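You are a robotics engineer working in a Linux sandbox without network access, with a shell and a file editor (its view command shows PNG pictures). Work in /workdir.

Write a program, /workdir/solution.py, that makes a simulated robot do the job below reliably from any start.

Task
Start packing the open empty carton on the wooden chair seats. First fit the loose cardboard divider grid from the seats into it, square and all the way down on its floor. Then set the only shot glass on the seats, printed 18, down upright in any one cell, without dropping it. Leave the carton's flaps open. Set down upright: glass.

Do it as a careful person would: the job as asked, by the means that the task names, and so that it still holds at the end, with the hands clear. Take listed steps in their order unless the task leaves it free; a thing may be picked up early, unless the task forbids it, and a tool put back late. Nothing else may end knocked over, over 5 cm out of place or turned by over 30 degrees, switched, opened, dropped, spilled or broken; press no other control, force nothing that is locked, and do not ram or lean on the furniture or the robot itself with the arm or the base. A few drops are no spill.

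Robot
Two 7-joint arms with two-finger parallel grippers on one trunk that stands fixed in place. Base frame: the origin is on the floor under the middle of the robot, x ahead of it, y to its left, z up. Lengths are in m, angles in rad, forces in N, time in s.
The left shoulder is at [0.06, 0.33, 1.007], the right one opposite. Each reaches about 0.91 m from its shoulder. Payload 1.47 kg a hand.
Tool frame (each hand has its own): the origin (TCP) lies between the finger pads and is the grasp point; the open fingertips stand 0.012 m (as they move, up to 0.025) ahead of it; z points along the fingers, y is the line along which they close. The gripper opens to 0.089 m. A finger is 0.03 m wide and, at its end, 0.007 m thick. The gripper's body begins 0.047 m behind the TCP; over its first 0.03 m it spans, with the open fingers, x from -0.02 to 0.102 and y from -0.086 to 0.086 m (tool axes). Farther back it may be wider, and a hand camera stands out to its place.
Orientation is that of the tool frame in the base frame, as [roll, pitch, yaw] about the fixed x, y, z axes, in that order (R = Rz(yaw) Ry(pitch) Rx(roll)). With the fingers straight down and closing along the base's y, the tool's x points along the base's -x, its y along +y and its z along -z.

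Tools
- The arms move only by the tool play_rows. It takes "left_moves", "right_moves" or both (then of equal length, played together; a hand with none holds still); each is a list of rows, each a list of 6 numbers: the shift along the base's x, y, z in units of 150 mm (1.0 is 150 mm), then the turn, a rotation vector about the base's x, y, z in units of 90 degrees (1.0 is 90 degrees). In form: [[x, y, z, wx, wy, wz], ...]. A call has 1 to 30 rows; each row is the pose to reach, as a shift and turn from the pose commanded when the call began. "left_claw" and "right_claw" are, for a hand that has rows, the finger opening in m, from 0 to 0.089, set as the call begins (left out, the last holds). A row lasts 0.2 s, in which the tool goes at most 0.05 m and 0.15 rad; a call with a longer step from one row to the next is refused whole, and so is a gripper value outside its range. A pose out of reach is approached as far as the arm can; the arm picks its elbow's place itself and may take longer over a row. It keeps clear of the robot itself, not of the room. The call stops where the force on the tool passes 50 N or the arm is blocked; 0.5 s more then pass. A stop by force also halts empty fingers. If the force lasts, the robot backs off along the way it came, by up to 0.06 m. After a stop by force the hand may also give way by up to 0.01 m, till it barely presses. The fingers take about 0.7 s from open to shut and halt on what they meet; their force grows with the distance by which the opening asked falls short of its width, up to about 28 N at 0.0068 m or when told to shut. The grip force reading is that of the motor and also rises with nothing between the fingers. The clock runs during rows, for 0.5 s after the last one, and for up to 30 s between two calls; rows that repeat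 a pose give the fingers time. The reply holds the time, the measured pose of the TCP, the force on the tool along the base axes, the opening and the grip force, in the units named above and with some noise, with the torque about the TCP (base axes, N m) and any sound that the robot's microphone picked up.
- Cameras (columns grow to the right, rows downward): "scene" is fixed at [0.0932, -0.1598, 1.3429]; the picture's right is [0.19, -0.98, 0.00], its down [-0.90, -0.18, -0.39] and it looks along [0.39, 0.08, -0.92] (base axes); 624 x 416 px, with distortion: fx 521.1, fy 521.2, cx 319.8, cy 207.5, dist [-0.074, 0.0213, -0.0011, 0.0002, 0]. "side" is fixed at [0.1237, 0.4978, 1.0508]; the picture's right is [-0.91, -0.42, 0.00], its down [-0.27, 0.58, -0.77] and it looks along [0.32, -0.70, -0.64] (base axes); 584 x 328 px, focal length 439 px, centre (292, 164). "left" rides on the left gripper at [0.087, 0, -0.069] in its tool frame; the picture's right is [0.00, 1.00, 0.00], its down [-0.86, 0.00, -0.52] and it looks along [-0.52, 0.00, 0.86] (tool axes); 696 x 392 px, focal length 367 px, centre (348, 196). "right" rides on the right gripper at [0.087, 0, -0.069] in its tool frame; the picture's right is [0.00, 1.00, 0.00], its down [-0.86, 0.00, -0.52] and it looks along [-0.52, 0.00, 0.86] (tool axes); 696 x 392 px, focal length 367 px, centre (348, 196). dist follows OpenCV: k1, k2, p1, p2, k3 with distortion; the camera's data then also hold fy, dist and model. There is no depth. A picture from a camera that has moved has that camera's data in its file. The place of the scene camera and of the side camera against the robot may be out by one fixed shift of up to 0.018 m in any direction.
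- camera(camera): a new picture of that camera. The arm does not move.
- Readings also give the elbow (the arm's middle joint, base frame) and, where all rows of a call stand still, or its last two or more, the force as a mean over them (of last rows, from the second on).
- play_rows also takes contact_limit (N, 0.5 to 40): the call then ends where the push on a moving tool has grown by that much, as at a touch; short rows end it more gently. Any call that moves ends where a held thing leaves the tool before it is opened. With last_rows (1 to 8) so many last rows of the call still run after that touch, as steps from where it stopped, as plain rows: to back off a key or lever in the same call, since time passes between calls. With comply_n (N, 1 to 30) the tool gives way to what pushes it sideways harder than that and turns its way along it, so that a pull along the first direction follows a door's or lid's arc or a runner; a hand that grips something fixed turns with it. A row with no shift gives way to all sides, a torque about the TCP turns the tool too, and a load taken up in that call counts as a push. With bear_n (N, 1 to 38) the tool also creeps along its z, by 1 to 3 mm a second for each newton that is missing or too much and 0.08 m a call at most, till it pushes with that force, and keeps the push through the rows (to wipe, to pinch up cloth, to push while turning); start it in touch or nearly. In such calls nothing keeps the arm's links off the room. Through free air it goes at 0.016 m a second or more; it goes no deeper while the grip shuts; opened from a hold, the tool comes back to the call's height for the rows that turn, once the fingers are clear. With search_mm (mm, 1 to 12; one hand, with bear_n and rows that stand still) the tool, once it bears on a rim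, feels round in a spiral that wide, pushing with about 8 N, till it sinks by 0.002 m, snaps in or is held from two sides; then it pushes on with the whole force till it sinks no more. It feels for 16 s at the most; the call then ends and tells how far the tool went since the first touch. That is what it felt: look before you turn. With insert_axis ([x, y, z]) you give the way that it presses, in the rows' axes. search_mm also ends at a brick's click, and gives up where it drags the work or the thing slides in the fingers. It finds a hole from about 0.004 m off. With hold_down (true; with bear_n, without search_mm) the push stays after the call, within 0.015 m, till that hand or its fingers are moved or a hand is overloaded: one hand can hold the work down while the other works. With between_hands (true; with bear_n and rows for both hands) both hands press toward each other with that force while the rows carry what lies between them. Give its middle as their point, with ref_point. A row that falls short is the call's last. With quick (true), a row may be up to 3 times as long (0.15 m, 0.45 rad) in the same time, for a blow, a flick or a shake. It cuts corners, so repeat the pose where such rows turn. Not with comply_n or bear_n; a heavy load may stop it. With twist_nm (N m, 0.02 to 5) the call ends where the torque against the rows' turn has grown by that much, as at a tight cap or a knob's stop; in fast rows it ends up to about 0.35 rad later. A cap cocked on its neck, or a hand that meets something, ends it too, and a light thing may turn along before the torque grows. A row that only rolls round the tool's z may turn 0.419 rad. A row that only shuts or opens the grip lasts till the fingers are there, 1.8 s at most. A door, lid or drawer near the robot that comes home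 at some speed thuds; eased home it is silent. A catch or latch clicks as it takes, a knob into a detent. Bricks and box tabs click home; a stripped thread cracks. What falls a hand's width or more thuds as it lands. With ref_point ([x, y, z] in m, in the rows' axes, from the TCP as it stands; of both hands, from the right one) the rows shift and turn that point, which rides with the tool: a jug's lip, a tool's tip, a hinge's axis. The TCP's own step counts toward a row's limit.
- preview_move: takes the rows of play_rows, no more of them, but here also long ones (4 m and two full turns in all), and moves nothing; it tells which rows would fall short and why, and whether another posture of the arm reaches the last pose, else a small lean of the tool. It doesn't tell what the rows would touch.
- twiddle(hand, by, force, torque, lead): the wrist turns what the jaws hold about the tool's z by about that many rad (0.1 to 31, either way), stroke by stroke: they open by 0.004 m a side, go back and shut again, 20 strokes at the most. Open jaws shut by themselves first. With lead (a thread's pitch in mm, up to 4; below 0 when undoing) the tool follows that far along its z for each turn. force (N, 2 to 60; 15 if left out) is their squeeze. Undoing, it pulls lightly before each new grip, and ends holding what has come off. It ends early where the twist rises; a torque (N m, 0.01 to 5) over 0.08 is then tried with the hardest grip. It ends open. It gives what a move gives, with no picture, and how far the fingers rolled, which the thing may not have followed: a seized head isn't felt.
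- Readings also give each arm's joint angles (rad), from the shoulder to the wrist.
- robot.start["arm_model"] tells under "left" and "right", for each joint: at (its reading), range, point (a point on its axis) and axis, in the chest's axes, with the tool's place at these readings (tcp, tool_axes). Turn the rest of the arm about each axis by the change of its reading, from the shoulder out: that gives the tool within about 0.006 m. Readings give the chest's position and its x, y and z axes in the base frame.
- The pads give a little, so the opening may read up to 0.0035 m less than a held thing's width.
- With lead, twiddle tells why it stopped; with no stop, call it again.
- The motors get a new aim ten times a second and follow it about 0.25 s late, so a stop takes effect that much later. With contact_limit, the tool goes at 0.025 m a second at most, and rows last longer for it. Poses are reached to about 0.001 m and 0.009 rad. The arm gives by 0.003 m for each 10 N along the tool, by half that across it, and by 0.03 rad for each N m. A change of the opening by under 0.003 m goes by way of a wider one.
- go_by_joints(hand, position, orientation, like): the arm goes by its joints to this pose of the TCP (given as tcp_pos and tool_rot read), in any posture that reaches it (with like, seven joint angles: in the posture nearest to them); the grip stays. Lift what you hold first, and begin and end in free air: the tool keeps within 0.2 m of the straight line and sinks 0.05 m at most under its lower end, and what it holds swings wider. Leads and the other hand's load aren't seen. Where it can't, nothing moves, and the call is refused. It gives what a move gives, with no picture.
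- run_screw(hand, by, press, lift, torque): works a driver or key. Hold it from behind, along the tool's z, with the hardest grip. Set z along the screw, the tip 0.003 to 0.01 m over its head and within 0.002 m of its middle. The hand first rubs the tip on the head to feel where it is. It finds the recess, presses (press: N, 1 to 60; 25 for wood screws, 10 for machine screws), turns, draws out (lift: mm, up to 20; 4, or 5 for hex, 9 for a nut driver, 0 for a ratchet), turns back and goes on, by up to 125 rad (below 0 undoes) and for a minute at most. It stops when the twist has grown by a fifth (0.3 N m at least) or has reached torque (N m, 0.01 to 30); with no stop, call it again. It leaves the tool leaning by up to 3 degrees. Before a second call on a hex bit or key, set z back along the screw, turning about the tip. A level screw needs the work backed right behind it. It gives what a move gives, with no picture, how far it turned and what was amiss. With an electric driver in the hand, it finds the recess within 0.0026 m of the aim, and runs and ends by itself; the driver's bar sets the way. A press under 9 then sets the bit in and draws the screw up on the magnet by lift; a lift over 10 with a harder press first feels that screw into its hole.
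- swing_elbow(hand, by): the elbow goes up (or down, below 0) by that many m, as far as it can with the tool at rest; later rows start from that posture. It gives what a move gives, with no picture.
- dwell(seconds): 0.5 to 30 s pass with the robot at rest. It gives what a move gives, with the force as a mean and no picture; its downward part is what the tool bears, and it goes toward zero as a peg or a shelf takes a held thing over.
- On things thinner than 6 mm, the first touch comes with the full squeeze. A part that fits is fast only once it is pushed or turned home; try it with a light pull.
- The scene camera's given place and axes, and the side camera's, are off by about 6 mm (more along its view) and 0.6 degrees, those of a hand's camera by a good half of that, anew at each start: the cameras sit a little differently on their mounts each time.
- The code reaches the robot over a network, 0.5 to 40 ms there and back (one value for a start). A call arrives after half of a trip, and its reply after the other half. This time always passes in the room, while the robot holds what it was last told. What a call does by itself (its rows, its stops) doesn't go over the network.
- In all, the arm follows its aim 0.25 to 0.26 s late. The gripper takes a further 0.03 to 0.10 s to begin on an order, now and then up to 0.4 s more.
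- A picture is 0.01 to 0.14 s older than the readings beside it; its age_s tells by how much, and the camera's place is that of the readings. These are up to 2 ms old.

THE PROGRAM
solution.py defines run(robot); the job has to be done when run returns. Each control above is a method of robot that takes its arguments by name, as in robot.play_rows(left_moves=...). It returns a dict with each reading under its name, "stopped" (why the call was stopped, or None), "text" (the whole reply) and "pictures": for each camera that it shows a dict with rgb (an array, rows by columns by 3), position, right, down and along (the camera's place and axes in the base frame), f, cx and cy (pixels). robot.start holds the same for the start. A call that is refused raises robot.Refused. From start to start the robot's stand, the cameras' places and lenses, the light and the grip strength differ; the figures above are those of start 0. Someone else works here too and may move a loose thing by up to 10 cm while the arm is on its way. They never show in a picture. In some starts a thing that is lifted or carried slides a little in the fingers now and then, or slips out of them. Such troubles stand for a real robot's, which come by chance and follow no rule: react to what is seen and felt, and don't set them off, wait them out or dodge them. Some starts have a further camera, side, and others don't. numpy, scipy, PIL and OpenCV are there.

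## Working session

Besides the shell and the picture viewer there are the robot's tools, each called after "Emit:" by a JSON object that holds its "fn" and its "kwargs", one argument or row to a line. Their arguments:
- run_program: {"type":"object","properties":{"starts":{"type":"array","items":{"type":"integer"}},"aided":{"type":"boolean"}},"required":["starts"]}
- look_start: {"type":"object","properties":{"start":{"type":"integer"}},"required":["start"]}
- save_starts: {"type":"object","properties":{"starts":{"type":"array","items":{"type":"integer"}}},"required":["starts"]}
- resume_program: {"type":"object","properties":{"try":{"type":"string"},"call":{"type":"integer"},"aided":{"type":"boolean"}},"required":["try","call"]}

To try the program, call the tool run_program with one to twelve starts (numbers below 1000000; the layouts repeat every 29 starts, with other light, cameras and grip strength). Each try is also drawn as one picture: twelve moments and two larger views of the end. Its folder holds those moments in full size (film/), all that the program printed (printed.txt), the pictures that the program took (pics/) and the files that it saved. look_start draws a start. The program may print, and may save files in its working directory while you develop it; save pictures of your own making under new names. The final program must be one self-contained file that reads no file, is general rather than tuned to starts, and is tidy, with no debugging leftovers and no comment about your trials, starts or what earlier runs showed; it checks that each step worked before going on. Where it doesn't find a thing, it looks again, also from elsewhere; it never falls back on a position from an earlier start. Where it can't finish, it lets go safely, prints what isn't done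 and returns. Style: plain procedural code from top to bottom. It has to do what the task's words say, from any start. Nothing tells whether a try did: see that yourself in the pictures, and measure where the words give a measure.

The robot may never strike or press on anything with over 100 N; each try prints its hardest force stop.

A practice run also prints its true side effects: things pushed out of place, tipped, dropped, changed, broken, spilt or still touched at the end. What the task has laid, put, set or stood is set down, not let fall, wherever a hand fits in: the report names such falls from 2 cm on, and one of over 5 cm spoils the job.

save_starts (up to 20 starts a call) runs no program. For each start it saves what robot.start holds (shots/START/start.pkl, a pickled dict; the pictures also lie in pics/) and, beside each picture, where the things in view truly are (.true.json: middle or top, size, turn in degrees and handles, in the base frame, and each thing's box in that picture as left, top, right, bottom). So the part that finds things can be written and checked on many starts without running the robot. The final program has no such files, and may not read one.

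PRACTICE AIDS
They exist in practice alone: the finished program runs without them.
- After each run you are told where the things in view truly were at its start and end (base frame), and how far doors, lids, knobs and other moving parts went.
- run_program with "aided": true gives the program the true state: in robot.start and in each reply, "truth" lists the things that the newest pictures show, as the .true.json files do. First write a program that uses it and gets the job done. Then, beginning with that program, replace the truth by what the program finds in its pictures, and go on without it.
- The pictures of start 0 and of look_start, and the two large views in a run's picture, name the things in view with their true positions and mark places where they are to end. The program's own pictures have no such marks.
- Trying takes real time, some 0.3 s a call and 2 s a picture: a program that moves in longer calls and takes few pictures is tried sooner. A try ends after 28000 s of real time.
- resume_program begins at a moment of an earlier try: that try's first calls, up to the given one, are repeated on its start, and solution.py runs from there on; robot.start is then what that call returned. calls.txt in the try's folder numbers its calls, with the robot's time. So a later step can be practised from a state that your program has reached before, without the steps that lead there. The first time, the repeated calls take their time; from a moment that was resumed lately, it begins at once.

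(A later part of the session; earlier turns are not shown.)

View /workdir/runs/018_start204/film.png

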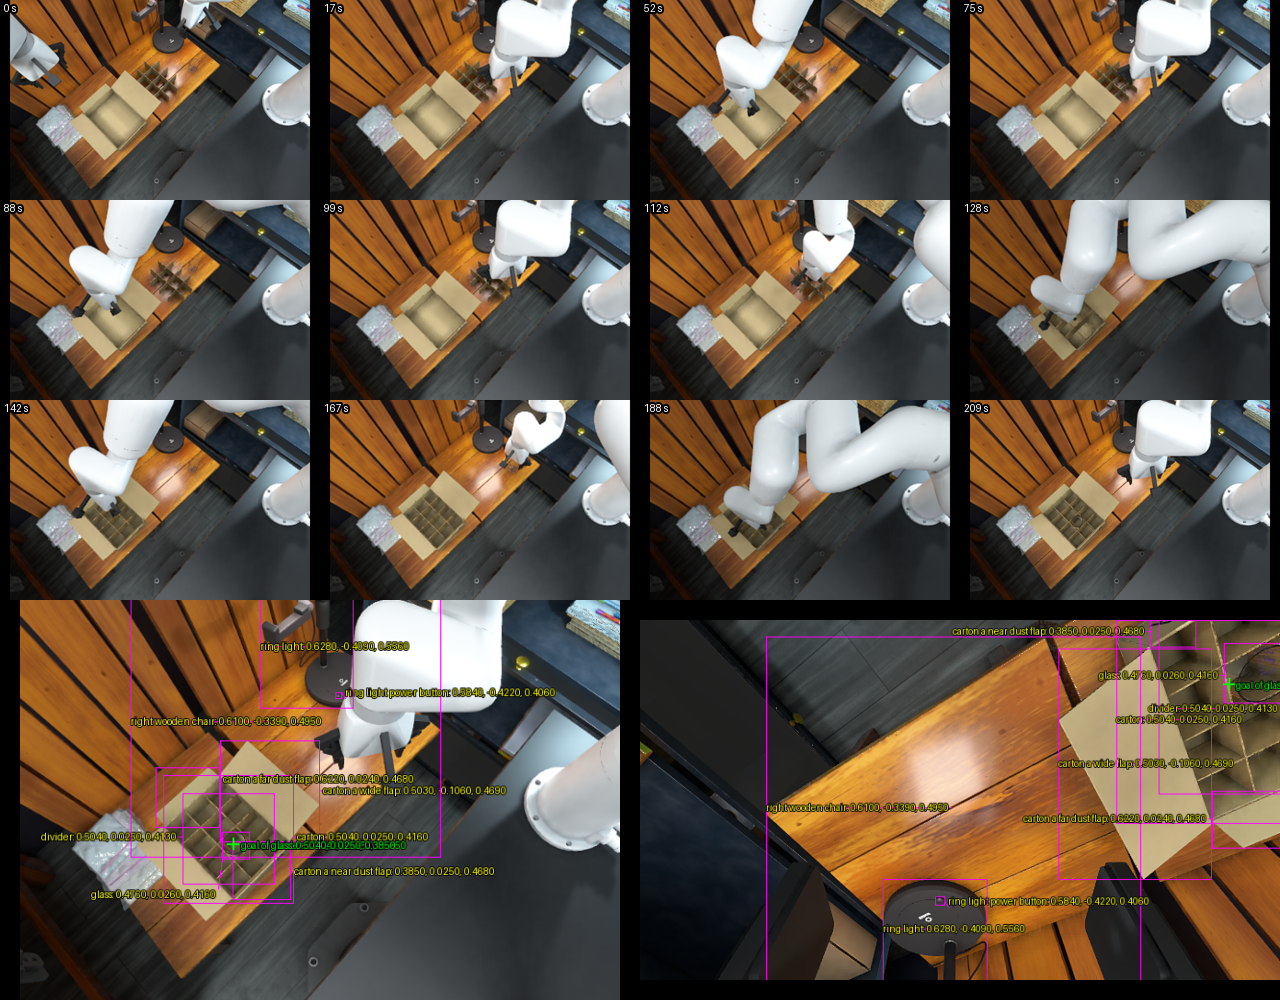

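```bash
cd /workdir && sed -n 1,330p solution.py
```

```text
"""Fits the divider grid into the open carton, then stands the shot glass in one of its cells.

The right hand does the work and finds the things by fitting their outlines to its pictures.
The left hand's camera watches the carton while the right one is covered by its load.
A pose is a 4 x 4 matrix. A thing's state is x, y, z of the middle of its foot, its roll,
pitch and yaw and, for the carton, the rise of each flap. Lengths are in m, angles in rad.
"""
import cv2
import numpy as np
from scipy.spatial.distance import cdist
from scipy.spatial.transform import Rotation

# The divider: half its length and width, its height, and the spacing and thickness of its strips.
GRID_HALF = (0.108, 0.0805)
GRID_HEIGHT = 0.056
PITCH = 0.055
STRIP = 0.002

# The carton: the thickness of its board and the height of its rim. For each flap: its outward direction,
# its hinge's distance and height, its length, and its half width at the hinge and at the tip.
BOARD = 0.003
RIM = 0.069
FLAPS = [((0, -1), 0.0835, 0.0712, 0.1, 0.1113, 0.1113), ((0, 1), 0.0835, 0.0714, 0.0653, 0.1113, 0.1113),
         ((-1, 0), 0.111, 0.0702, 0.038, 0.08, 0.0743), ((1, 0), 0.111, 0.0702, 0.038, 0.08, 0.0743)]
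OPEN_RISES = np.radians([20, 20, 68, 68])

# The shot glass.
GLASS_HEIGHT = 0.062
GLASS_RADIUS = 0.0252
GLASS_WALL = 0.0016

# The ring light that the arm has to keep clear of: its round foot, and its other parts in the foot's axes.
LAMP_RADIUS = 0.085
LAMP_FOOT_HEIGHT = 0.013
LAMP_POLE = (0.051, -0.0033)
LAMP_ARM_END = (0.01, 0.193, 0.305)
RING_CENTRE = (-0.028, 0.031, 0.431)
RING_PLANE = [(0.26, 0.97, 0), (-0.686, 0.182, 0.7)]
RING_RADIUS = 0.112

# The gripper in tool axes: the end of an open finger's pad, and boxes (low and high corner) round its body.
PAD_END = (0.0138, 0.0447, 0.011)
BODY = [[(-0.02, -0.086, -0.077), (0.102, 0.086, -0.047)], [(-0.04, -0.065, -0.16), (0.04, 0.065, -0.077)],
        [(0.04, -0.02, -0.11), (0.11, 0.02, -0.077)]]
# Balls round the forearm: how far each lies from the wrist toward its bulge and toward the elbow, and its radius.
FOREARM = np.array([(0, 0, 0.05), (0.05, 0, 0.055), (0.055, 0.05, 0.055), (0.035, 0.1, 0.05), (0, 0.15, 0.05),
                    (0, 0.2, 0.052), (0, 0.26, 0.055)])

# For each thing to pack: the opening round it, how deep the fingertips take it, and the width they then read.
# The glass is taken by the little of it that will stand out above the divider.
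OPENING = {"divider": 0.025, "glass": 0.07}
BITE = {"divider": 0.019, "glass": 0.008}
HELD_WIDTH = {"divider": (0.001, 0.006), "glass": (0.044, 0.055)}

# Places to look from (x, y, z, yaw). The last of LOOKOUTS is home, where the right arm takes HOME_POSTURE.
LOOKOUTS = [(0.34, 0.05, 0.68, 0), (0.34, -0.09, 0.72, 0), (0.34, -0.22, 0.70, -0.6)]
OTHER_LOOKOUTS = [(0.36, 0.12, 0.70, -0.8), (0.34, -0.05, 0.64, -1.2), (0.33, -0.20, 0.63, -0.7)]
HOME_POSTURE = [0.2, 0.25, 0.0, 2.8, -0.3, 0.1, -2.1]
WATCH_POST = (0.38, 0.30, 0.88, 0)

# The search for things: its area, mesh and border (in meshes), the heights that a seat may have, the yaws to try
# (from, to and step, in degrees), and the share of an outline that has to lie on edges for a find.
AREA = np.array([[0.2, -0.6], [0.8, 0.48]])
MESH = 0.003
BORDER = 80
SEAT_HEIGHTS = np.arange(0.33, 0.48, 0.01)
YAWS = {"carton": (-180, 180, 5), "divider": (-90, 90, 3), "glass": (0, 1, 1), "lamp": (0, 1, 1)}
LEAST_SUPPORT = {"carton": 0.75, "divider": 0.88, "glass": 0.75, "lamp": 0.75}

# How freely a fit may change each number of a state, or of a camera's mount.
LOOSE = np.array([0.01, 0.01, 0.01, 0.05, 0.05, 0.05])
LEVEL = LOOSE * [1, 1, 1, 0, 0, 1]
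SLIDING = LOOSE * [1, 1, 0, 0, 0, 1]
FREEDOM = {"carton": np.r_[SLIDING, [0.05] * 4], "divider": LOOSE, "glass": SLIDING[:2], "lamp": SLIDING[:2]}
MOUNT_SPREAD = np.array([0.004, 0.004, 0.004, 0.006, 0.006, 0.006])

ROUNDS = 10
UP = np.array([0.0, 0.0, 1.0])


# ---------------------------------------------------------------- Geometry

def turn(vector):
    """The matrix of a rotation vector."""
    return cv2.Rodrigues(np.asarray(vector, float))[0]


def turn_between(start, end):
    """The rotation vector, in base axes, from one pose to another."""
    return Rotation.from_matrix(end[:3, :3] @ start[:3, :3].T).as_rotvec()


def pose_of(state):
    pose = np.eye(4)
    pose[:3, :3], pose[:3, 3] = Rotation.from_euler("xyz", state[3:6]).as_matrix(), state[:3]
    return pose


def state_of(pose):
    return np.r_[pose[:3, 3], Rotation.from_matrix(pose[:3, :3]).as_euler("xyz")]


def shift(x, y, z):
    return pose_of([x, y, z, 0, 0, 0])


def at_height(pose, height):
    return shift(0, 0, height - pose[2, 3]) @ pose


def fingers_down(x, y, z, yaw, lean=0.0):
    """A tool pose; at a yaw of 0 the fingers close along y and the camera is on the robot's side."""
    return pose_of([x, y, z, np.pi, lean, np.pi + yaw])


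def place(pose, points):
    """Points that are given in the axes of pose, in base axes."""
    return points @ pose[:3, :3].T + pose[:3, 3]


def tilt_of(state):
    return np.arccos(np.clip(pose_of(state)[2, 2], -1, 1))


def finger_reach(opening):
    """How far the fingertips stand ahead of the TCP."""
    return np.interp(opening, [0.02, 0.04, 0.05, 0.06, 0.07, 0.089], [0.025, 0.024, 0.0227, 0.021, 0.0185, 0.012])


def line(start, end, count):
    """Points along a line, each followed by the line's direction."""
    start, end = np.array(start, float), np.array(end, float)
    share = (np.arange(count)[:, None] + 0.5) / count
    return np.c_[start + share * (end - start), np.tile((end - start) / np.linalg.norm(end - start), (count, 1))]


def circle(radius, height, count):
    """Points round a level circle, each followed by the circle's direction."""
    angle = np.arange(count) * 2 * np.pi / count
    cos, sin, zero = np.cos(angle), np.sin(angle), np.zeros(count)
    return np.c_[radius * cos, radius * sin, zero + height, -sin, cos, zero]


def strips():
    """The two ends of the foot of each strip of the divider."""
    x, y = GRID_HALF
    return np.array([[(-x, k * PITCH, 0), (x, k * PITCH, 0)] for k in (-0.5, 0.5)]
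                    + [[(k * PITCH, -y, 0), (k * PITCH, y, 0)] for k in (-1, 0, 1)])


def flap_corners(carton):
    """The corners of each flap in the carton's axes: at the hinge, at the tip, at the tip, at the hinge."""
    flaps = []
    for ((x, y), distance, height, length, root, end), rise in zip(FLAPS, carton[6:]):
        out, along = np.array([x, y, 0.0]), np.array([-y, x, 0.0])
        hinge = out * distance + UP * height
        tip = hinge + length * (out * np.cos(rise) + UP * np.sin(rise))
        flaps.append([hinge - root * along, tip - end * along, tip + end * along, hinge + root * along])
    return np.array(flaps)


def outline(kind, state, eye):
    """Points and directions of a thing's sharp edges as seen from eye, and the edges' width.

    The width is above 0 for a bright line, below 0 for a line that is mostly dark, and 0 for a step in colour.
    """
    pose, width = pose_of(state), 0.0
    eye = (eye - state[:3]) @ pose[:3, :3]
    if kind == "divider":
        tops = strips() + GRID_HEIGHT * UP
        parts, width = [line(start, end, round(np.linalg.norm(end - start) / 0.0054)) for start, end in tops], STRIP
    elif kind == "glass":
        parts, width = [circle(GLASS_RADIUS - GLASS_WALL / 2, GLASS_HEIGHT, 60)], -GLASS_WALL
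    elif kind == "lamp":
        # The silhouette is the foot's lower edge on the near side and its upper edge on the far side.
        foot = circle(LAMP_RADIUS, 0.0, 80)
        foot[foot[:, :2] @ eye[:2] < LAMP_RADIUS ** 2, 2] = LAMP_FOOT_HEIGHT
        parts = [foot]
    elif kind == "fingers":
        x, y, z = PAD_END
        parts = [line([-0.010, side * y, z], [0.008, side * y, z], 5) for side in (-1, 1)]
        parts += [line([x, side * (y + 0.003), z], [x, side * (y + 0.006), z], 3) for side in (-1, 1)]
    else:
        parts = []
        for corners, flap in zip(flap_corners(state), FLAPS):
            across = np.cross(corners[1] - corners[0], corners[2] - corners[1])
            across /= np.linalg.norm(across)
            for start, end, count in zip(corners, corners[1:], (int(flap[3] / 0.004), 30, int(flap[3] / 0.004))):
                # Of the board's two faces, the one that makes the silhouette counts.
                sight = eye - (start + end) / 2
                face = np.sign((sight @ across) * (sight @ np.cross(across, end - start))) * across * BOARD / 2
                parts.append(line(start + face, end + face, count))
    edges = np.vstack(parts)
    return place(pose, edges[:, :3]), edges[:, 3:] @ pose[:3, :3].T, width


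# ---------------------------------------------------------------- Seeing

def project(view, mount, points):
    """The pixels of points; mount is the camera's shift and turn against its given place."""
    local = ((points - view["eye"]) @ view["axes"] - mount[:3]) @ turn(mount[3:])
    return view["centre"] + view["f"] * local[:, :2] / np.maximum(local[:, 2:], 1e-3)


def hidden_by(view, shapes):
    """The view less what these convex shapes cover."""
    free = np.full_like(view["free"], 255)
    for corners in shapes:
        cv2.fillConvexPoly(free, cv2.convexHull(project(view, view["mount"], corners).astype(np.int32)), 0)
    return dict(view, free=view["free"] & cv2.erode(free, np.ones((11, 11), np.uint8), borderValue=0))


def past_flaps(views, carton, height):
    """The views less what the carton's flaps may cover of a thing that stands at this height."""
    flaps = place(pose_of(carton), flap_corners(carton))
    return [hidden_by(view, flaps[flaps[:, 1, 2] > height + GRID_HEIGHT]) for view in views]


def sample(image, pixels):
    """The image's values at a two-dimensional array of pixels."""
    return cv2.remap(image, pixels.astype(np.float32), None, cv2.INTER_LINEAR)


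def find_edges(view, mount, kind, state, reach):
    """Looks across the outline for the edge at each of its points, up to reach pixels away."""
    points, directions, width = outline(kind, state, view["eye"])
    pixels = project(view, mount, points)
    tangent = project(view, mount, points + 1e-3 * directions) - pixels
    tangent /= np.linalg.norm(tangent, axis=1, keepdims=True) + 1e-9
    normal = tangent[:, ::-1] * [1, -1]
    steps = np.arange(-reach, reach, 0.25)

    def slope(offsets):
        centres = pixels[:, None] + normal[:, None] * offsets[..., None]
        ahead, behind = (np.mean([sample(view["image"], centres + (side * normal + k * tangent)[:, None])
                                  for k in range(-3, 4)], axis=0) for side in (0.8, -0.8))
        return (ahead - behind) / (ahead + behind + 40)

    if width:
        sideways = np.cross(directions, pose_of(state)[:3, 2]) * width / 2
        half = np.abs(np.sum((project(view, mount, points + sideways) - pixels) * normal, axis=1))
        half = np.clip(half, 0.8, 8)[:, None]
        rising, falling = slope(steps - half).mean(axis=2), -slope(steps + half).mean(axis=2)
        response = (rising + falling) / 2 + np.minimum(rising, falling)
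        if width < 0:
            response = np.maximum(response, -(rising + falling) / 2 - np.maximum(rising, falling))
    else:
        response = np.sqrt(np.mean(slope(steps[None]) ** 2, axis=2))
    inner, steps = response[:, 1:-1], steps[1:-1]
    merit = inner * ((inner >= response[:, :-2]) & (inner > response[:, 2:])) * (1 - 0.5 * (steps / reach) ** 2)
    offset = steps[merit.argmax(axis=1)]
    seen = (sample(view["free"], pixels[None])[0] > 250) | (kind == "fingers")
    found = seen & (merit.max(axis=1) > 0.02)
    return {"view": view, "kind": kind, "seen": seen, "found": found, "offset": offset[found],
            "normal": normal[found], "pixels": (pixels + normal * offset[:, None])[found]}


def misses(edges, mount, state):
    """How many pixels the outline lies beside the edges that were found for it."""
    points = outline(edges["kind"], state, edges["view"]["eye"])[0][edges["found"]]
    return np.sum((project(edges["view"], mount, points) - edges["pixels"]) * edges["normal"], axis=1)


def solve(residuals, values, prior, spread, tolerance):
    """A step of least squares that hardly heeds misses over tolerance and keeps near prior by spread."""
    free = np.flatnonzero(spread)
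    units = np.eye(len(values))[free]
    miss = residuals(values)
    slopes = np.array([residuals(values + 1e-5 * unit) - miss for unit in units]) / 1e-5
    step = np.zeros(len(free))
    for _ in range(12):
        weighted = slopes / (1 + ((miss + step @ slopes) / tolerance) ** 2)
        step = -np.linalg.solve(weighted @ slopes.T + np.diag(spread[free] ** -2.0),
                                weighted @ miss + (values - prior)[free] / spread[free] ** 2)
    return values + step @ units


def fit(views, kind, state, spread, calibrate=False):
    """Fits a thing's state to its edges in the views of one camera; returns it with the camera's mount.

    To calibrate, the mount is fitted too, with the help of the open fingers' own edges.
    """
    values = prior = np.r_[views[0]["mount"], state]
    spread = np.r_[MOUNT_SPREAD if calibrate else np.zeros(6), spread, np.zeros(len(state) - len(spread))]
    distance = min(np.linalg.norm(state[:3] + GRID_HEIGHT * UP - view["eye"]) for view in views)
    widest = (0.012 if calibrate or kind == "lamp" else 0.008) * views[0]["f"] / max(distance, 0.12)

    def residuals(trial):
        return np.concatenate([misses(edges, trial[:6], trial[6:]) for edges in thing]
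                              + [misses(edges, trial[:6], edges["view"]["hand"]) for edges in fingers])

    for reach in np.geomspace(widest, 2.5, 8 if calibrate else 4):
        thing = [find_edges(view, values[:6], kind, values[6:], reach) for view in views]
        fingers = [find_edges(view, values[:6], "fingers", view["hand"], 2 * reach)
                   for view in views if calibrate and reach < widest / 2]
        values = solve(residuals, values, prior, spread, reach / 5)
    return values[6:], values[:6]


def support(views, kind, state, slack=2.0):
    """The share of the outline in view that lies on edges, and a score that also grows with their number."""
    edges = [find_edges(view, view["mount"], kind, state, slack + 1.5) for view in views]
    hits = sum(np.sum(np.abs(each["offset"]) <= slack) for each in edges)
    seen = sum(each["seen"].sum() for each in edges)
    return hits / max(seen, 45), hits - seen / 2


def best_fit(views, kind, guesses, spread, share=0.75):
    """The best supported fit from these guesses, or None if too little of it lies on edges."""
    states = [fit(views, kind, guess, spread)[0] for guess in guesses]
    if kind == "divider":
        # A grid that matches only in part may be one cell off.
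        doubtful = [state for state in states if support(views, kind, state)[0] < 0.9]
        states += [state_of(pose_of(state) @ shift(x * PITCH, y * PITCH, 0))
                   for state in doubtful for x in (-1, 0, 1) for y in (-1, 0, 1)]
    state = max(states, key=lambda state: support(views, kind, state)[1])
    return state if support(views, kind, state)[0] >= share else None


def still_there(views, kind, state, tolerance, share=0.75):
    """A thing's exact state, which has to be within tolerance of this one."""
    found = best_fit(views, kind, [state], FREEDOM[kind], share)
    check(found is not None and np.linalg.norm(found[:3] - state[:3]) < tolerance,
          f"the {kind} is no longer where it was")
    return found


def pole_contrast(views, lamp, yaw):
    """How much darker than both its sides the lamp's pole would be at this heading of the lamp."""
    axis = place(pose_of(np.r_[lamp[:5], yaw]), line([*LAMP_POLE, 0.025], [*LAMP_POLE, 0.12], 20)[:, :3])
```

```bash
cd /workdir && sed -n 330,660p solution.py
```

```text
    axis = place(pose_of(np.r_[lamp[:5], yaw]), line([*LAMP_POLE, 0.025], [*LAMP_POLE, 0.12], 20)[:, :3])
    total = 0
    for view in views:
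        aside = np.cross(axis[0] - view["eye"], UP) / np.linalg.norm((axis[0] - view["eye"])[:2])
        pixels = np.array([project(view, view["mount"], axis + k * aside) for k in (-0.01, 0.01, -0.006, 0.006)])
        light = np.log(sample(view["image"], pixels).mean(axis=2) + 10)
        contrast = np.clip(light[:2].min(axis=0) - light[2:].max(axis=0), -0.2, 0.6)
        total += contrast @ (sample(view["free"], pixels).min(axis=0) > 250)
    return total


def edge_maps(view, height, width):
    """The picture laid on a level plane, as votes for an edge of this width in each of eight directions."""
    plane = np.array([[MESH / 4, 0, AREA[0, 0]], [0, MESH / 4, AREA[0, 1]], [0, 0, height]])
    lens = np.array([[view["f"], 0, view["centre"][0]], [0, view["f"], view["centre"][1]], [0, 0, 1]])
    mapping = lens @ view["axes"].T @ (plane - np.outer(view["eye"], UP))
    size = tuple(4 * np.round((AREA[1] - AREA[0]) / MESH).astype(int))
    light = np.log(view["image"] + 20)
    shade = light.mean(axis=2) if width else light[..., 0] - light[..., 2]
    flat, free = (cv2.warpPerspective(image, mapping, size, flags=cv2.WARP_INVERSE_MAP | cv2.INTER_LINEAR)
                  for image in (shade, view["free"]))
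    flat = cv2.GaussianBlur(flat, (0, 0), 1.2)
    free = cv2.erode(free, np.ones((9, 9), np.uint8))[::4, ::4] > 250
    gx, gy, gxx, gxy, gyy = (cv2.Sobel(flat, -1, dx, dy) for dx, dy in ((1, 0), (0, 1), (2, 0), (1, 1), (0, 2)))
    maps = []
    for angle in np.arange(8) * np.pi / 8:
        cos, sin = np.float32([np.cos(angle), np.sin(angle)])
        if width:
            across = sin * sin * gxx - 2 * sin * cos * gxy + cos * cos * gyy
            response = ((-across if width > 0 else across) - np.abs(gxx + gyy - across)) / 0.1
        else:
            response = np.minimum((np.abs(cos * gy - sin * gx) - 2 * np.abs(cos * gx + sin * gy)) / 0.3, 1)
        response = cv2.dilate(np.log1p(np.maximum(response, 0)), np.ones((7, 7), np.uint8))[::4, ::4] * free
        maps.append(np.pad((response - cv2.blur(response, (11, 11)) - 0.05) * free, BORDER))
    return maps


def search(view, kind, heights):
    """The likeliest states of a thing that stands level at one of these heights."""
    maps, peaks = {}, []
    rises = OPEN_RISES if kind == "carton" else []
    for height in heights:
        for yaw in np.radians(np.arange(*YAWS[kind])):
            points, directions, width = outline(kind, np.r_[0, 0, height, 0, 0, yaw, rises], -view["axes"][:, 2])
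            votes = 0
            for point, direction in zip(points[::2], directions[::2]):
                level = round(point[2] / 0.005)
                if level not in maps:
                    maps[level] = edge_maps(view, level * 0.005, width)
                chart = maps[level][round(np.arctan2(direction[1], direction[0]) * 8 / np.pi) % 8]
                column, row = np.round(point[:2] / MESH).astype(int)
                votes += chart[BORDER + row:row - BORDER, BORDER + column:column - BORDER]
            for _ in range(4):
                row, column = np.unravel_index(votes.argmax(), votes.shape)
                x, y = AREA[0] + MESH * np.array([column, row])
                peaks.append((votes[row, column], np.r_[x, y, height, 0, 0, yaw, rises]))
                votes[max(row - 4, 0):row + 5, max(column - 4, 0):column + 5] = 0
    states = []
    for _, state in sorted(peaks, key=lambda peak: -peak[0]):
        if len(states) < 4 and all(np.linalg.norm(state[:3] - other[:3]) > 0.015 for other in states):
            states.append(state)
    return states


# ---------------------------------------------------------------- Moving and looking

def check(condition, complaint):
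    if not condition:
        raise RuntimeError(complaint)


def tool_pose(world, hand="right"):
    return pose_of(np.r_[world["reading"][hand + "_tcp_pos"], world["reading"][hand + "_tool_rot"]])


def move(world, goal, step=0.035, hand="right", pause=1, **options):
    """Moves a hand straight to a pose by so many m a row; tells whether it got there."""
    here = tool_pose(world, hand)
    way, spin = goal[:3, 3] - here[:3, 3], turn_between(here, goal)
    spin_step = min(4 * step + 0.01, 0.12)
    count = min(int(max(np.linalg.norm(way) / step, np.linalg.norm(spin) / spin_step)) + 1, 30 - pause)
    shares = np.r_[np.arange(1, count + 1) / count, np.ones(pause)]
    rows = np.outer(shares, np.r_[way / 0.15, spin / (np.pi / 2)]).tolist()
    world["reading"] = world["robot"].play_rows(**{hand + "_moves": rows}, **options)
    return not world["reading"]["stopped"] and np.linalg.norm(tool_pose(world, hand)[:3, 3] - goal[:3, 3]) < 0.008


def travel(world, goal, step=0.035, **options):
    """A move that has to arrive."""
    arrived = move(world, goal, step, **options)
    check(arrived, f"the hand didn't get through: {world['reading']['stopped'] or 'out of reach'}")


def set_opening(world, opening):
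    move(world, tool_pose(world), pause=4, right_claw=opening)


def holding(world):
    """Whether the right fingers stand at the width of their load."""
    low, high = HELD_WIDTH.get(world["load"], (0, 0))
    return low < world["reading"]["right_width"] < high


def look(world, hand="right"):
    """A picture of a hand's camera with its data, and a mask of what the fingers leave free."""
    picture = world["robot"].camera(camera=hand)["pictures"][hand]
    tool, opening = tool_pose(world, hand), world["reading"][hand + "_width"]
    view = {"image": np.asarray(picture["rgb"], np.float32), "eye": np.array(picture["position"]),
            "axes": np.array([picture["right"], picture["down"], picture["along"]]).T, "f": picture["f"],
            "centre": np.array([picture["cx"], picture["cy"]]), "mount": world["mount"][hand], "hand": state_of(tool),
            "free": np.full(np.shape(picture["rgb"])[:2], 255, np.uint8)}
    tip = finger_reach(opening)
    finger = np.array([[x, opening / 2 + y, z] for x in (-0.015, 0.015)
                       for y, z in ((0, tip), (0.008, tip), (0.022, -0.035), (0, -0.035))])
    return hidden_by(view, [place(tool, finger * [1, side, 1]) for side in (-1, 1)])


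def look_from(world, lookouts):
    """A view from each of these places; one that the arm's posture doesn't reach is tried again from home."""
    views = []
    for lookout in lookouts:
        if not move(world, fingers_down(*lookout), right_claw=0.089):
            go_home(world)
            travel(world, fingers_down(*lookout))
        views.append(look(world))
    return views


def go_home(world):
    """Takes the right arm to its home posture, in which the bulge of its wrist points away from the room's side."""
    home = fingers_down(*LOOKOUTS[-1])
    move(world, home)
    check(not world["reading"]["stopped"], "the way home is blocked")
    position, orientation = np.split(state_of(home), 2)
    world["reading"] = world["robot"].go_by_joints(hand="right", position=position.tolist(),
                                                   orientation=orientation.tolist(), like=HOME_POSTURE)
    check(not world["reading"]["stopped"], "the arm didn't get into its home posture")


# ---------------------------------------------------------------- Finding the things

def calibrate(world):
    """Draws the hands back, then finds the carton, the seats' height and how the right camera sits on its mount."""
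    travel(world, fingers_down(*WATCH_POST), hand="left", left_claw=0.089)
    here = tool_pose(world)
    travel(world, shift(min(LOOKOUTS[-1][0] - here[0, 3], 0), 0, 0) @ here)
    go_home(world)
    for lookouts in (LOOKOUTS, OTHER_LOOKOUTS):
        views = look_from(world, lookouts[::-1])
        guesses = [fit(views, "carton", guess, LEVEL)[0] for guess in search(views[-1], "carton", SEAT_HEIGHTS)]
        carton = max(guesses, key=lambda state: support(views, "carton", state, 4.0)[1])
        if support(views, "carton", carton, 4.0)[0] > 0.87:
            break
    else:
        raise RuntimeError("the carton wasn't found")
    x, y, z = carton[:3]
    views += look_from(world, [(x - 0.03, y + 0.03, z + 0.24, -0.8, -0.2), (x + 0.02, y + 0.02, z + 0.22, -2.35, -0.1),
                               (x, y, z + 0.24, -1.57, -0.25)])
    carton, mount = fit(views, "carton", carton, np.r_[LEVEL, [0.1] * 4], calibrate=True)
    check(all(support([dict(view, mount=mount)], "carton", carton)[0] > 0.7 for view in views[2:]),
          "the pictures of the carton don't agree")
    world["mount"]["right"], world["carton"] = mount, carton


def in_carton(world, state):
    """Whether the middle of a thing lies within the carton's walls."""
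    return np.all(np.abs(place(np.linalg.inv(pose_of(world["carton"])), state[:3])[:2]) < GRID_HALF)


def locate(world, views, kind):
    """A thing's state in these views, or None. It is sought all over the seats unless it is plainly where it was."""
    carton = world["carton"]

    def clear_views(height):
        return views if kind == "carton" else past_flaps(views, carton, height)

    last_seen = [world[kind]] if kind in world else []
    state = best_fit(clear_views(world[kind][2]), kind, last_seen, FREEDOM[kind], 0.9) if last_seen else None
    levels = [carton[2:3]]
    if kind == "divider":
        # If it has slipped, it may have come to lie on the carton.
        levels.append(carton[2] + np.arange(0.012, 0.1, 0.012))
    while state is None and levels:
        heights = levels.pop(0)
        clear = clear_views(heights[-1])
        guesses = [guess for view in clear for guess in search(view, kind, heights)]
        for guess in guesses:
            if kind in ("divider", "glass") and in_carton(world, guess):
                guess[2] += BOARD
        guesses.sort(key=lambda guess: -support(clear, kind, guess, 5.0)[1])
        state = best_fit(clear, kind, guesses[:5] + last_seen, FREEDOM[kind], LEAST_SUPPORT[kind])
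    return state


def survey(world):
    """Finds every thing afresh, from other places too if need be, and ends at home."""
    x, y, z = world["carton"][:3]
    views = look_from(world, [(x, y - 0.01, z + 0.22, -1.57, -0.1)] + LOOKOUTS)
    for kind in ("carton", "lamp", "divider", "glass"):
        state = locate(world, views, kind)
        if state is None:
            views = look_from(world, OTHER_LOOKOUTS + LOOKOUTS[-1:])
            state = locate(world, views, kind)
        check(state is not None, f"the {kind} wasn't found standing upright")
        world[kind] = state
    headings = np.radians(np.arange(-180, 180))
    world["lamp"][5] = max(headings, key=lambda yaw: pole_contrast(views, world["lamp"], yaw))
    go_home(world)
    world["mount"]["left"] = fit([look(world, "left")], "carton", world["carton"], [], calibrate=True)[1]


def watch_carton(world):
    """Checks the carton's place from the left hand, past the right arm; tells how far it has moved."""
    views, before = [look(world, "left")], world["carton"]
    carton = best_fit(views, "carton", [before], SLIDING, 0.65)
    if carton is None:
        guesses = [np.r_[guess[:6], before[6:]] for guess in search(views[0], "carton", before[2:3])]
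        carton = best_fit(views, "carton", guesses + [before], SLIDING, 0.65)
    check(carton is not None, "the carton can't be made out")
    moved = np.linalg.norm(carton[:2] - before[:2]) + 0.1 * abs(carton[5] - before[5])
    check(moved < 0.2, "the carton is far from where it was")
    if moved > 0.0015:
        world["carton"] = carton
    return moved


def see_hold(world):
    """Measures the load's pose in tool axes, as it may have slid or swivelled in the fingers; returns the view."""
    kind, tool = world["load"], tool_pose(world)
    check(holding(world), f"the {kind} has slipped out of the fingers")
    view, expected = look(world), state_of(tool @ world["hold"])
    views = [view]
    if kind == "glass":
        # Its rim also shows in front of the fingers, but tells its tilt poorly: what still matches is kept.
        views = [dict(view, free=np.full_like(view["free"], 255))]
        if support(views, kind, expected)[0] > 0.7:
            return view
    state = best_fit(views, kind, [expected], LOOSE, 0.85)
    if state is None:
        slides = [pose_of([x, 0, z, 0, swivel, 0])
                  for x in (0, -0.008, 0.008) for z in (0, 0.008) for swivel in (0, -0.15, 0.15)]
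        state = best_fit(views, kind, [state_of(tool @ slide @ world["hold"]) for slide in slides], LOOSE, 0.7)
    check(state is not None, f"the {kind} can't be made out in the fingers")
    world["hold"] = np.linalg.inv(tool) @ pose_of(state)
    return view


def divider_is_in(world):
    """Whether the divider stands square on the carton's floor."""
    within = state_of(np.linalg.inv(pose_of(world["carton"])) @ pose_of(world["divider"]))
    return np.abs(within[:3] - BOARD * UP).max() < 0.003 and tilt_of(within) < 0.025 and abs(np.sin(within[5])) < 0.035


# ---------------------------------------------------------------- Planning a way

def arm_at(world, angles):
    """The right arm's joint points and axes, and its tool's pose, at these joint angles."""
    model, chest = world["robot"].start["arm_model"]["right"], np.eye(4)
    chest[:3, :3], chest[:3, 3] = np.transpose(world["reading"]["chest axes"]), world["reading"]["chest position"]
    points, axes = [], []
    for point, axis, angle in zip(np.array(model["point"]), np.array(model["axis"]), angles - model["at"]):
        points.append(place(chest, point))
        axes.append(chest[:3, :3] @ axis)
        joint = np.eye(4)
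        joint[:3, :3] = turn(axis * angle)
        joint[:3, 3] = point - joint[:3, :3] @ point
        chest = chest @ joint
    tool = np.eye(4)
    tool[:3, :3], tool[:3, 3] = np.transpose(model["tool_axes"]), model["tcp"]
    return np.array(points), np.array(axes), chest @ tool


def arm_balls(points, axes, tool):
    """Centres and radii of balls that enclose the forearm and the wrist."""
    wrist, flange, bulge = points[5], points[6], -axes[5]
    to_elbow = axes[4] * np.sign(axes[4] @ (points[3] - wrist))
    centres = np.vstack([wrist + FOREARM[:, :2] @ [bulge, to_elbow],
                         flange + np.outer([-0.09, -0.045, 0, 0.05], tool[:3, 2])])
    return centres, np.r_[FOREARM[:, 2], [0.048] * 4]


def obstacles(world, kind):
    """What is in the way of fetching this thing: rows of x, y, z, radius and the gap wanted."""
    lamp, shares = pose_of(world["lamp"]), np.linspace(0, 1, 16)[:, None]
    ring = circle(RING_RADIUS, 0, 32)[:, :2] @ RING_PLANE + RING_CENTRE
    pole = line([*LAMP_POLE, 0.02], [*LAMP_POLE, 0.35], 16)[:, :3]
    arm = line([*LAMP_POLE, LAMP_ARM_END[2]], LAMP_ARM_END, 10)[:, :3]
    foot = circle(LAMP_RADIUS - 0.01, 0.01, 40)[:, :3]
    flaps = [start + shares * (end - start) for a, b, c, d in flap_corners(world["carton"])
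             for start, end in zip(a + shares[::3] * (b - a), d + shares[::3] * (c - d))]
    # The room beyond the lamp, at the side of the seats, is not known, so it counts as a wall.
    side = min(lamp[1, 3] - LAMP_RADIUS - 0.015, world[kind][1] - 0.055)
    wall = np.array([(x, side - 0.1, z) for x in np.arange(0.2, 0.7, 0.04) for z in np.arange(0.45, 1.05, 0.04)])
    groups = [(place(lamp, ring), 0.02, 0.03), (place(lamp, pole), 0.014, 0.03), (place(lamp, arm), 0.022, 0.03),
              (place(lamp, foot), 0.011, 0.005), (wall, 0.1, 0.015),
              (place(pose_of(world["carton"]), np.vstack(flaps)), BOARD / 2, 0.002)]
    if kind == "divider":
        groups.append((place(pose_of(world["glass"]), line([0, 0, 0], [0, 0, 0.045], 3)[:, :3]), 0.03, 0.01))
    else:
        groups.append((outline("divider", world["divider"], UP)[0][::3], STRIP, 0.01))
    return np.vstack([np.c_[points, np.tile([radius, gap], (len(points), 1))] for points, radius, gap in groups])


def box_distances(pose, boxes, points):
    """How far each point is from the nearest of the boxes, which are given in the axes of pose."""
    local, boxes = ((points - pose[:3, 3]) @ pose[:3, :3])[:, None], np.array(boxes)
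    return np.linalg.norm(np.maximum(np.maximum(boxes[:, 0] - local, local - boxes[:, 1]), 0), axis=2).min(axis=1)


def follow(world, goals):
    """Yields the goal's number, the tool's pose and the joint angles all along straight moves to these goals."""
    angles, here = np.array(world["reading"]["right_joint angles"]), tool_pose(world)
    for leg, goal in enumerate(goals):
        way, spin = goal[:3, 3] - here[:3, 3], turn_between(here, goal)
        count = int(max(np.linalg.norm(way) / 0.02, np.linalg.norm(spin) / 0.15)) + 1
        for share in np.arange(1, count + 1) / count:
            pose = shift(*way * share) @ here
            pose[:3, :3] = turn(spin * share) @ here[:3, :3]
            points, axes, tool = arm_at(world, angles)
            jacobian = np.c_[np.cross(axes, tool[:3, 3] - points), axes].T
            miss = np.r_[pose[:3, 3] - tool[:3, 3], turn_between(tool, pose)]
            angles = angles + np.linalg.pinv(jacobian, 1e-3) @ miss
            yield leg, pose, angles
        here = goal


def crowding(world, kind, things, pose, angles, hold=None):
    """How badly the arm and its load cut into the gaps wanted; infinite at a touch or near a joint's end."""
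    half = OPENING[kind] / 2 + 0.008
    hand = BODY + [[(-0.015, -half, -0.047), (0.015, half, finger_reach(OPENING[kind]))]]
    centres, radii = arm_balls(*arm_at(world, angles))
```

```bash
cd /workdir && sed -n 660,951p solution.py; ls runs/018_start204 runs/018_start204/pics | head -80
```

```text
    centres, radii = arm_balls(*arm_at(world, angles))
    points = things[:, :3]
    distances = [np.minimum((cdist(points, centres) - radii).min(axis=1), box_distances(pose, hand, points))]
    if hold is not None:
        load = (strips() + [[-0.007, -0.007, 0], [0.007, 0.007, GRID_HEIGHT]] if kind == "divider"
                else [[(-0.026, -0.026, 0), (0.026, 0.026, GLASS_HEIGHT)]])
        distances.append(box_distances(pose @ hold, load, points))
    cuts = np.max(1 - (np.array(distances) - things[:, 3]) / things[:, 4], axis=1, initial=0)
    low, high = np.transpose(world["robot"].start["arm_model"]["right"]["range"])
    return np.sum(cuts ** 2) if cuts[0] < 1 and np.all((low + 0.1 < angles) & (angles < high - 0.1)) else np.inf


def grips(kind, state):
    """Tool poses for taking a thing, each with a measure of its drawbacks.

    Closing along the base's x keeps the wrist's last joint near the middle of its range.
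    """
    if kind == "divider":
        top = GRID_HEIGHT - BITE[kind] + finger_reach(0)
        # The middle of each cell's wall, counted in cells from the grid's middle.
        spots = [(x, y, yaw) for x in (-1, 0, 1) for y in (-1, 0, 1) for yaw in (-np.pi / 2, np.pi / 2)]
        spots += [(x, y, yaw) for x in (-1.5, -0.5, 0.5, 1.5) for y in (-0.5, 0.5) for yaw in (0, np.pi)]
        options = [(np.hypot(x, y) / 3, pose_of(state) @ fingers_down(x * PITCH, y * PITCH, top, yaw))
                   for x, y, yaw in spots]
    else:
        x, y, z = place(pose_of(state), GLASS_HEIGHT * UP) - BITE[kind] * UP
        options = [(3 * abs(lean), fingers_down(x, y, z, yaw, lean) @ shift(0, 0, -finger_reach(2 * GLASS_RADIUS)))
                   for yaw in np.radians(np.arange(-180, 1, 30)) for lean in (0, -0.12, 0.12, -0.24, 0.24)]
    handy = fingers_down(0, 0, 0, -np.pi / 2)
    return [(drawback + 0.3 * np.linalg.norm(turn_between(handy, grip)), grip) for drawback, grip in options]


def carrying_height(world):
    """The height at which a load's foot passes well over the flaps."""
    return world["carton"][2] + flap_corners(world["carton"])[..., 2].max() + 0.025


def plan(world, kind):
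    """The roomiest way to a thing and back: a high and a low pose at a free spot, one just over the grip, the grip."""
    things, state = obstacles(world, kind), world[kind]
    rise = max(carrying_height(world) - state[2], 0.05)
    options = []
    for drawback, grip in grips(kind, state):
        _, pose, angles = list(follow(world, [grip]))[-1]
        options.append((drawback + 5 * crowding(world, kind, things, pose, angles), grip))
    asides = [(x, y) for x in (0, -0.03, -0.06, -0.1) for y in (0.12, 0.08, 0.04, 0, -0.012, -0.03, -0.06, -0.1)]
    least, best = np.inf, None
    for drawback, grip in sorted(options, key=lambda option: option[0])[:6]:
        hold = np.linalg.inv(grip) @ pose_of(state)
        over, lifted = shift(0, 0, BITE[kind] + 0.022) @ grip, shift(0, 0, 0.008) @ grip
        over_carton = shift(*world["carton"][:2] - state[:2], rise) @ grip
        for aside in sorted(asides, key=np.linalg.norm):
            high, low = shift(*aside, rise) @ grip, shift(*aside, 0) @ over
            cost = drawback + 2 * np.linalg.norm(aside)
            for leg, pose, angles in follow(world, [high, low, over, lifted, low, high, over_carton]):
                cost += crowding(world, kind, things, pose, angles, hold if leg > 3 else None)
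                if cost >= least:
                    break
            else:
                least, best = cost, (high, low, over, grip)
    check(best is not None, f"there is no clear way to the {kind}")
    return best


# ---------------------------------------------------------------- The job

def load_pose(world):
    return tool_pose(world) @ world["hold"]


def move_load(world, pose, step, **options):
    """Moves the hand so that the load comes to this pose; tells whether it got there."""
    arrived = move(world, pose @ np.linalg.inv(world["hold"]), step, **options)
    check(holding(world), f"the {world['load']} has slipped out of the fingers")
    return arrived


def level_load(world, x, y, z):
    """The pose of the load standing level at this place, with the heading that it has."""
    return pose_of([x, y, z, 0, 0, state_of(load_pose(world))[5]])


def take_hold(world, kind):
    """Grips a thing, after seeing from close by that it is still there."""
    high, low, over, grip = plan(world, kind)
    travel(world, high, right_claw=OPENING[kind])
    world["way out"] = [high]
    travel(world, low)
    world["way out"] = [low, high]
    travel(world, over, 0.025)
    planned = world[kind]
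    state = still_there(past_flaps([look(world)], world["carton"], planned[2]), kind, planned, 0.008)
    grip = pose_of(state) @ np.linalg.inv(pose_of(planned)) @ grip
    check(move(world, grip, 0.004, contact_limit=2.5), f"the fingers met something on their way down to the {kind}")
    state = still_there(past_flaps([look(world)], world["carton"], planned[2]), kind, state, 0.003)
    move(world, grip, pause=4, right_claw=0.0)
    world["load"], world["hold"] = kind, np.linalg.inv(tool_pose(world)) @ pose_of(state)
    check(holding(world), f"the fingers didn't get hold of the {kind}")


def lift_from_seat(world):
    """Takes the load out by the way that the hand came in."""
    lifted, (low, high) = shift(0, 0, 0.008) @ tool_pose(world), world["way out"]
    travel(world, lifted, 0.004, contact_limit=5)
    travel(world, low, 0.005, contact_limit=3)
    world["way out"] = [high]
    travel(world, high, 0.02)
    world["way out"], world["way back"] = [], [high, low, lifted]


def lift_from_carton(world):
    """Lifts the load out in small steps, and lets the light carton slide off wherever it comes along."""
    seat = world["carton"][2]
    for _ in range(40):
        carton = fit([look(world, "left")], "carton", world["carton"], LOOSE)[0]
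        if carton[2] > seat + 0.004:
            world["reading"] = world["robot"].dwell(seconds=3)
        elif world["load"] == "divider" and place(load_pose(world), strips())[..., 2].min() < seat + RIM:
            travel(world, shift(0, 0, 0.008) @ tool_pose(world), 0.004, contact_limit=5)
        else:
            withdraw(world)
            return
    world["way back"] = []
    raise RuntimeError(f"the carton clings to the {world['load']}")


def carry_to_carton(world, target):
    """Brings the load, level, over the pose that target gives; follows the carton if that has been moved."""
    see_hold(world)
    for _ in range(4):
        pose = at_height(target(world), carrying_height(world))
        lean = np.arccos(np.clip(-(pose @ np.linalg.inv(world["hold"]))[2, 2], -1, 1))
        check(lean < 0.35, f"the {world['load']} has swivelled too far in the fingers")
        here = state_of(load_pose(world))
        if abs(here[2] - pose[2, 3]) > 0.008 or tilt_of(here) > 0.05:
            check(move_load(world, level_load(world, *here[:2], pose[2, 3]), 0.015), "the load can't be raised")
        check(move_load(world, pose, 0.025), "the way to the carton is blocked")
        world["way out"] = [tool_pose(world)]
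        if watch_carton(world) < 0.01:
            return
    raise RuntimeError("the carton doesn't stay in its place")


def carton_floor(world):
    """The pose of the divider on the carton's floor, by whichever of its two headings is nearer to the present one."""
    heading = state_of(load_pose(world))[5] if world["load"] == "divider" else world["divider"][5]
    x, y, z, _, _, yaw = world["carton"][:6]
    return pose_of([x, y, z + BOARD, 0, 0, yaw + np.pi * round((heading - yaw) / np.pi)])


def let_go(world):
    """Opens the fingers a little round a load that stands, and lifts them off it."""
    kind, world["load"] = world["load"], None
    del world[kind]
    set_opening(world, OPENING[kind] - 0.006)
    move(world, shift(0, 0, BITE[kind] + 0.015) @ tool_pose(world), 0.005)


def press_divider(world, floor):
    """Pushes the divider down to this pose on the carton's floor; tells whether it got there."""
    for limit in (2.5, 5):
        move_load(world, shift(0, 0, -0.006) @ floor, 0.003, contact_limit=limit)
        if not 0.002 < load_pose(world)[2, 3] - floor[2, 3] < 0.03:
            break
    see_hold(world)
    state = state_of(load_pose(world))
    return abs(state[2] - floor[2, 3]) < 0.003 and tilt_of(state) < 0.04


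def lower_divider(world):
    """Lowers the divider into the carton; tells whether it has come down on the floor.

    It has only a millimetre of play. So it goes in with one corner low, is drawn against the
    two walls at that corner, and is levelled as it sinks, which lets the other sides in.
    """
    carton_axes = pose_of(world["carton"])[:3, :3]
    level = at_height(carton_floor(world), world["carton"][2] + RIM)
    dipped = level.copy()
    dipped[:3, :3] = turn(carton_axes @ [-0.136, 0.09, 0]) @ level[:3, :3]

    def beside(pose, x, y, z):
        return shift(*carton_axes @ [x, y, z]) @ pose

    check(move_load(world, beside(dipped, -0.002, -0.003, 0.03), 0.01), "the way down to the carton is blocked")
    see_hold(world)
    for goal, step in ((beside(dipped, -0.002, -0.003, 0.001), 0.004), (beside(dipped, 0.003, 0.003, 0), 0.002),
                       (beside(level, 0.0045, 0.005, -0.008), 0.002)):
        if not move_load(world, goal, step, contact_limit=2.5):
            return False
    return press_divider(world, beside(level, 0.0035, 0.004, BOARD - RIM))


def middle_cell(world):
    """The pose of the glass in the nearer of the divider's two middle cells."""
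    cells = place(carton_floor(world), np.array([[-PITCH / 2, 0, 0], [PITCH / 2, 0, 0]]))
    return level_load(world, *cells[cells[:, 0].argmin()])


def lower_glass(world):
    """Lowers the glass into its cell; tells whether it has come down on the floor."""
    cell = middle_cell(world)
    grid = state_of(carton_floor(world))
    within = np.linalg.inv(pose_of(grid)) @ cell
    for height in (GRID_HEIGHT + 0.015, 0.03):
        if not move_load(world, shift(0, 0, height) @ cell, 0.005, contact_limit=2.5):
            return False
        grid = still_there([see_hold(world)], "divider", grid, 0.01, 0.6)
        cell = pose_of(grid) @ within
    move_load(world, shift(0, 0, -0.005) @ cell, 0.002, contact_limit=2)
    see_hold(world)
    state = state_of(load_pose(world))
    return state[2] - cell[2, 3] < 0.012 and tilt_of(state) < 0.12


def pack(world, kind):
    """Picks a thing up and stands it in the carton; where it catches, lifts it and aims again."""
    target, lower = (carton_floor, lower_divider) if kind == "divider" else (middle_cell, lower_glass)
    take_hold(world, kind)
    if not in_carton(world, world[kind]):
        lift_from_seat(world)
    elif tilt_of(world[kind]) < 0.15 and press_divider(world, carton_floor(world)):
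        let_go(world)
        return
    else:
        lift_from_carton(world)
    for _ in range(3):
        carry_to_carton(world, target)
        if lower(world):
            let_go(world)
            return
        lift_from_carton(world)
    raise RuntimeError(f"the {kind} doesn't go in")


def withdraw(world):
    """Goes straight up, then back to free air by the way that the hand came."""
    if world["way out"]:
        here = tool_pose(world)
        move(world, at_height(here, max(here[2, 3], world["way out"][0][2, 3])), 0.01)
    while world["way out"]:
        move(world, world["way out"].pop(0), 0.025)


def clear_hand(world):
    """Sets down what the hand still holds where it was taken from, and leaves the hand in free air."""
    if holding(world):
        if world["way back"]:
            withdraw(world)
            for pose in world["way back"]:
                if not move(world, pose, 0.01, contact_limit=2.5):
                    break
            world["way out"] = world["way back"][1::-1]
        x, y = load_pose(world)[:2, 3]
        pose = level_load(world, x, y, world["carton"][2] - 0.005)
        move(world, pose @ np.linalg.inv(world["hold"]), 0.004, contact_limit=2.5)
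        let_go(world)
    elif world["load"]:
        set_opening(world, OPENING[world["load"]])
    world["load"], world["way back"] = None, []
    withdraw(world)


def left_to_pack(world):
    """The things that are not yet in their place, in the order of the job."""
    is_in = {"divider": divider_is_in(world), "glass": in_carton(world, world["glass"])}
    return [kind for kind in ("divider", "glass") if not is_in[kind]]


def run(robot):
    """Surveys the seats and packs the next thing, round after round, until a survey shows both in place."""
    # "way out" leads the hand from where it is to free air; "way back" leads its load to where it was taken from.
    world = {"robot": robot, "reading": robot.start, "mount": {"left": np.zeros(6), "right": np.zeros(6)},
             "load": None, "way out": [], "way back": []}
    kinds = ["divider", "glass"]
    for rounds_left in range(ROUNDS, -1, -1):
        try:
            if "carton" not in world:
                calibrate(world)
            survey(world)
            kinds = left_to_pack(world)
            if not kinds or not rounds_left:
                break
            pack(world, kinds[0])
        except (RuntimeError, robot.Refused) as trouble:
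            print(f"Trouble: {trouble}.")
        clear_hand(world)
    if kinds:
        print(f"Not done: the {' and the '.join(kinds)} could not be seen in place in the carton.")
    elif np.any(world["carton"][6:] > np.pi / 2):
        print("Not done: the divider and the glass are in, but a flap is no longer open.")
    else:
        print("Done: the divider is on the carton's floor, the glass stands in a cell and the flaps are open.")
runs/018_start204:
calls.txt
film
film.png
pics
printed.txt
solution.py

runs/018_start204/pics:
000_left.json
000_left.png
000_right.json
000_right.png
000_scene.json
000_scene.png
000_side.json
000_side.png
012_right.json
012_right.png
014_right.json
014_right.png
016_right.json
016_right.png
019_right.json
019_right.png
021_right.json
021_right.png
024_right.json
024_right.png
026_right.json
026_right.png
029_right.json
029_right.png
031_right.json
031_right.png
033_right.json
033_right.png
037_left.json
037_left.png
042_right.json
042_right.png
048_right.json
048_right.png
050_right.json
050_right.png
053_right.json
053_right.png
055_right.json
055_right.png
059_left.json
059_left.png
064_right.json
064_right.png
066_right.json
066_right.png
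072_right.json
072_right.png
075_left.json
075_left.png
077_right.json
077_right.png
083_right.json
083_right.png
091_right.json
091_right.png
093_right.json
093_right.png
095_right.json
095_right.png
097_right.json
097_right.png
101_left.json
101_left.png
105_right.json
105_right.png
108_right.json
108_right.png
113_right.json
113_right.png
116_left.json
```

```bash
cd /workdir && grep -l "found no way" runs/*/printed.txt; echo ---; grep -h Trouble runs/01[2-8]*/printed.txt | sort | uniq -c | sort -rn; cat runs/018_start204/pics/000_right.json | head -c 700
```

```text
runs/015_start36/printed.txt
runs/018_start204/printed.txt
---
     19 Trouble: the divider is no longer where it was.
     16 Trouble: the hand didn't get through: out of reach.
     13 Trouble: the glass is no longer where it was.
     10 Trouble: the pictures of the carton don't agree.
      9 Trouble: the divider has slipped out of the fingers.
      2 Trouble: the divider wasn't found.
      2 Trouble: it found no way there; nothing moved.
      1 Trouble: the way to the carton is blocked.
      1 Trouble: the carton wasn't found.
{"position": [0.3818, -0.4167, 0.726], "right": [-0.0001, 1.0, 0.0012], "down": [0.8561, -0.0005, 0.5168], "along": [0.5168, 0.001, -0.8561], "f": 366.8, "cx": 348.0, "cy": 196.0, "age_s": 0.034}
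```

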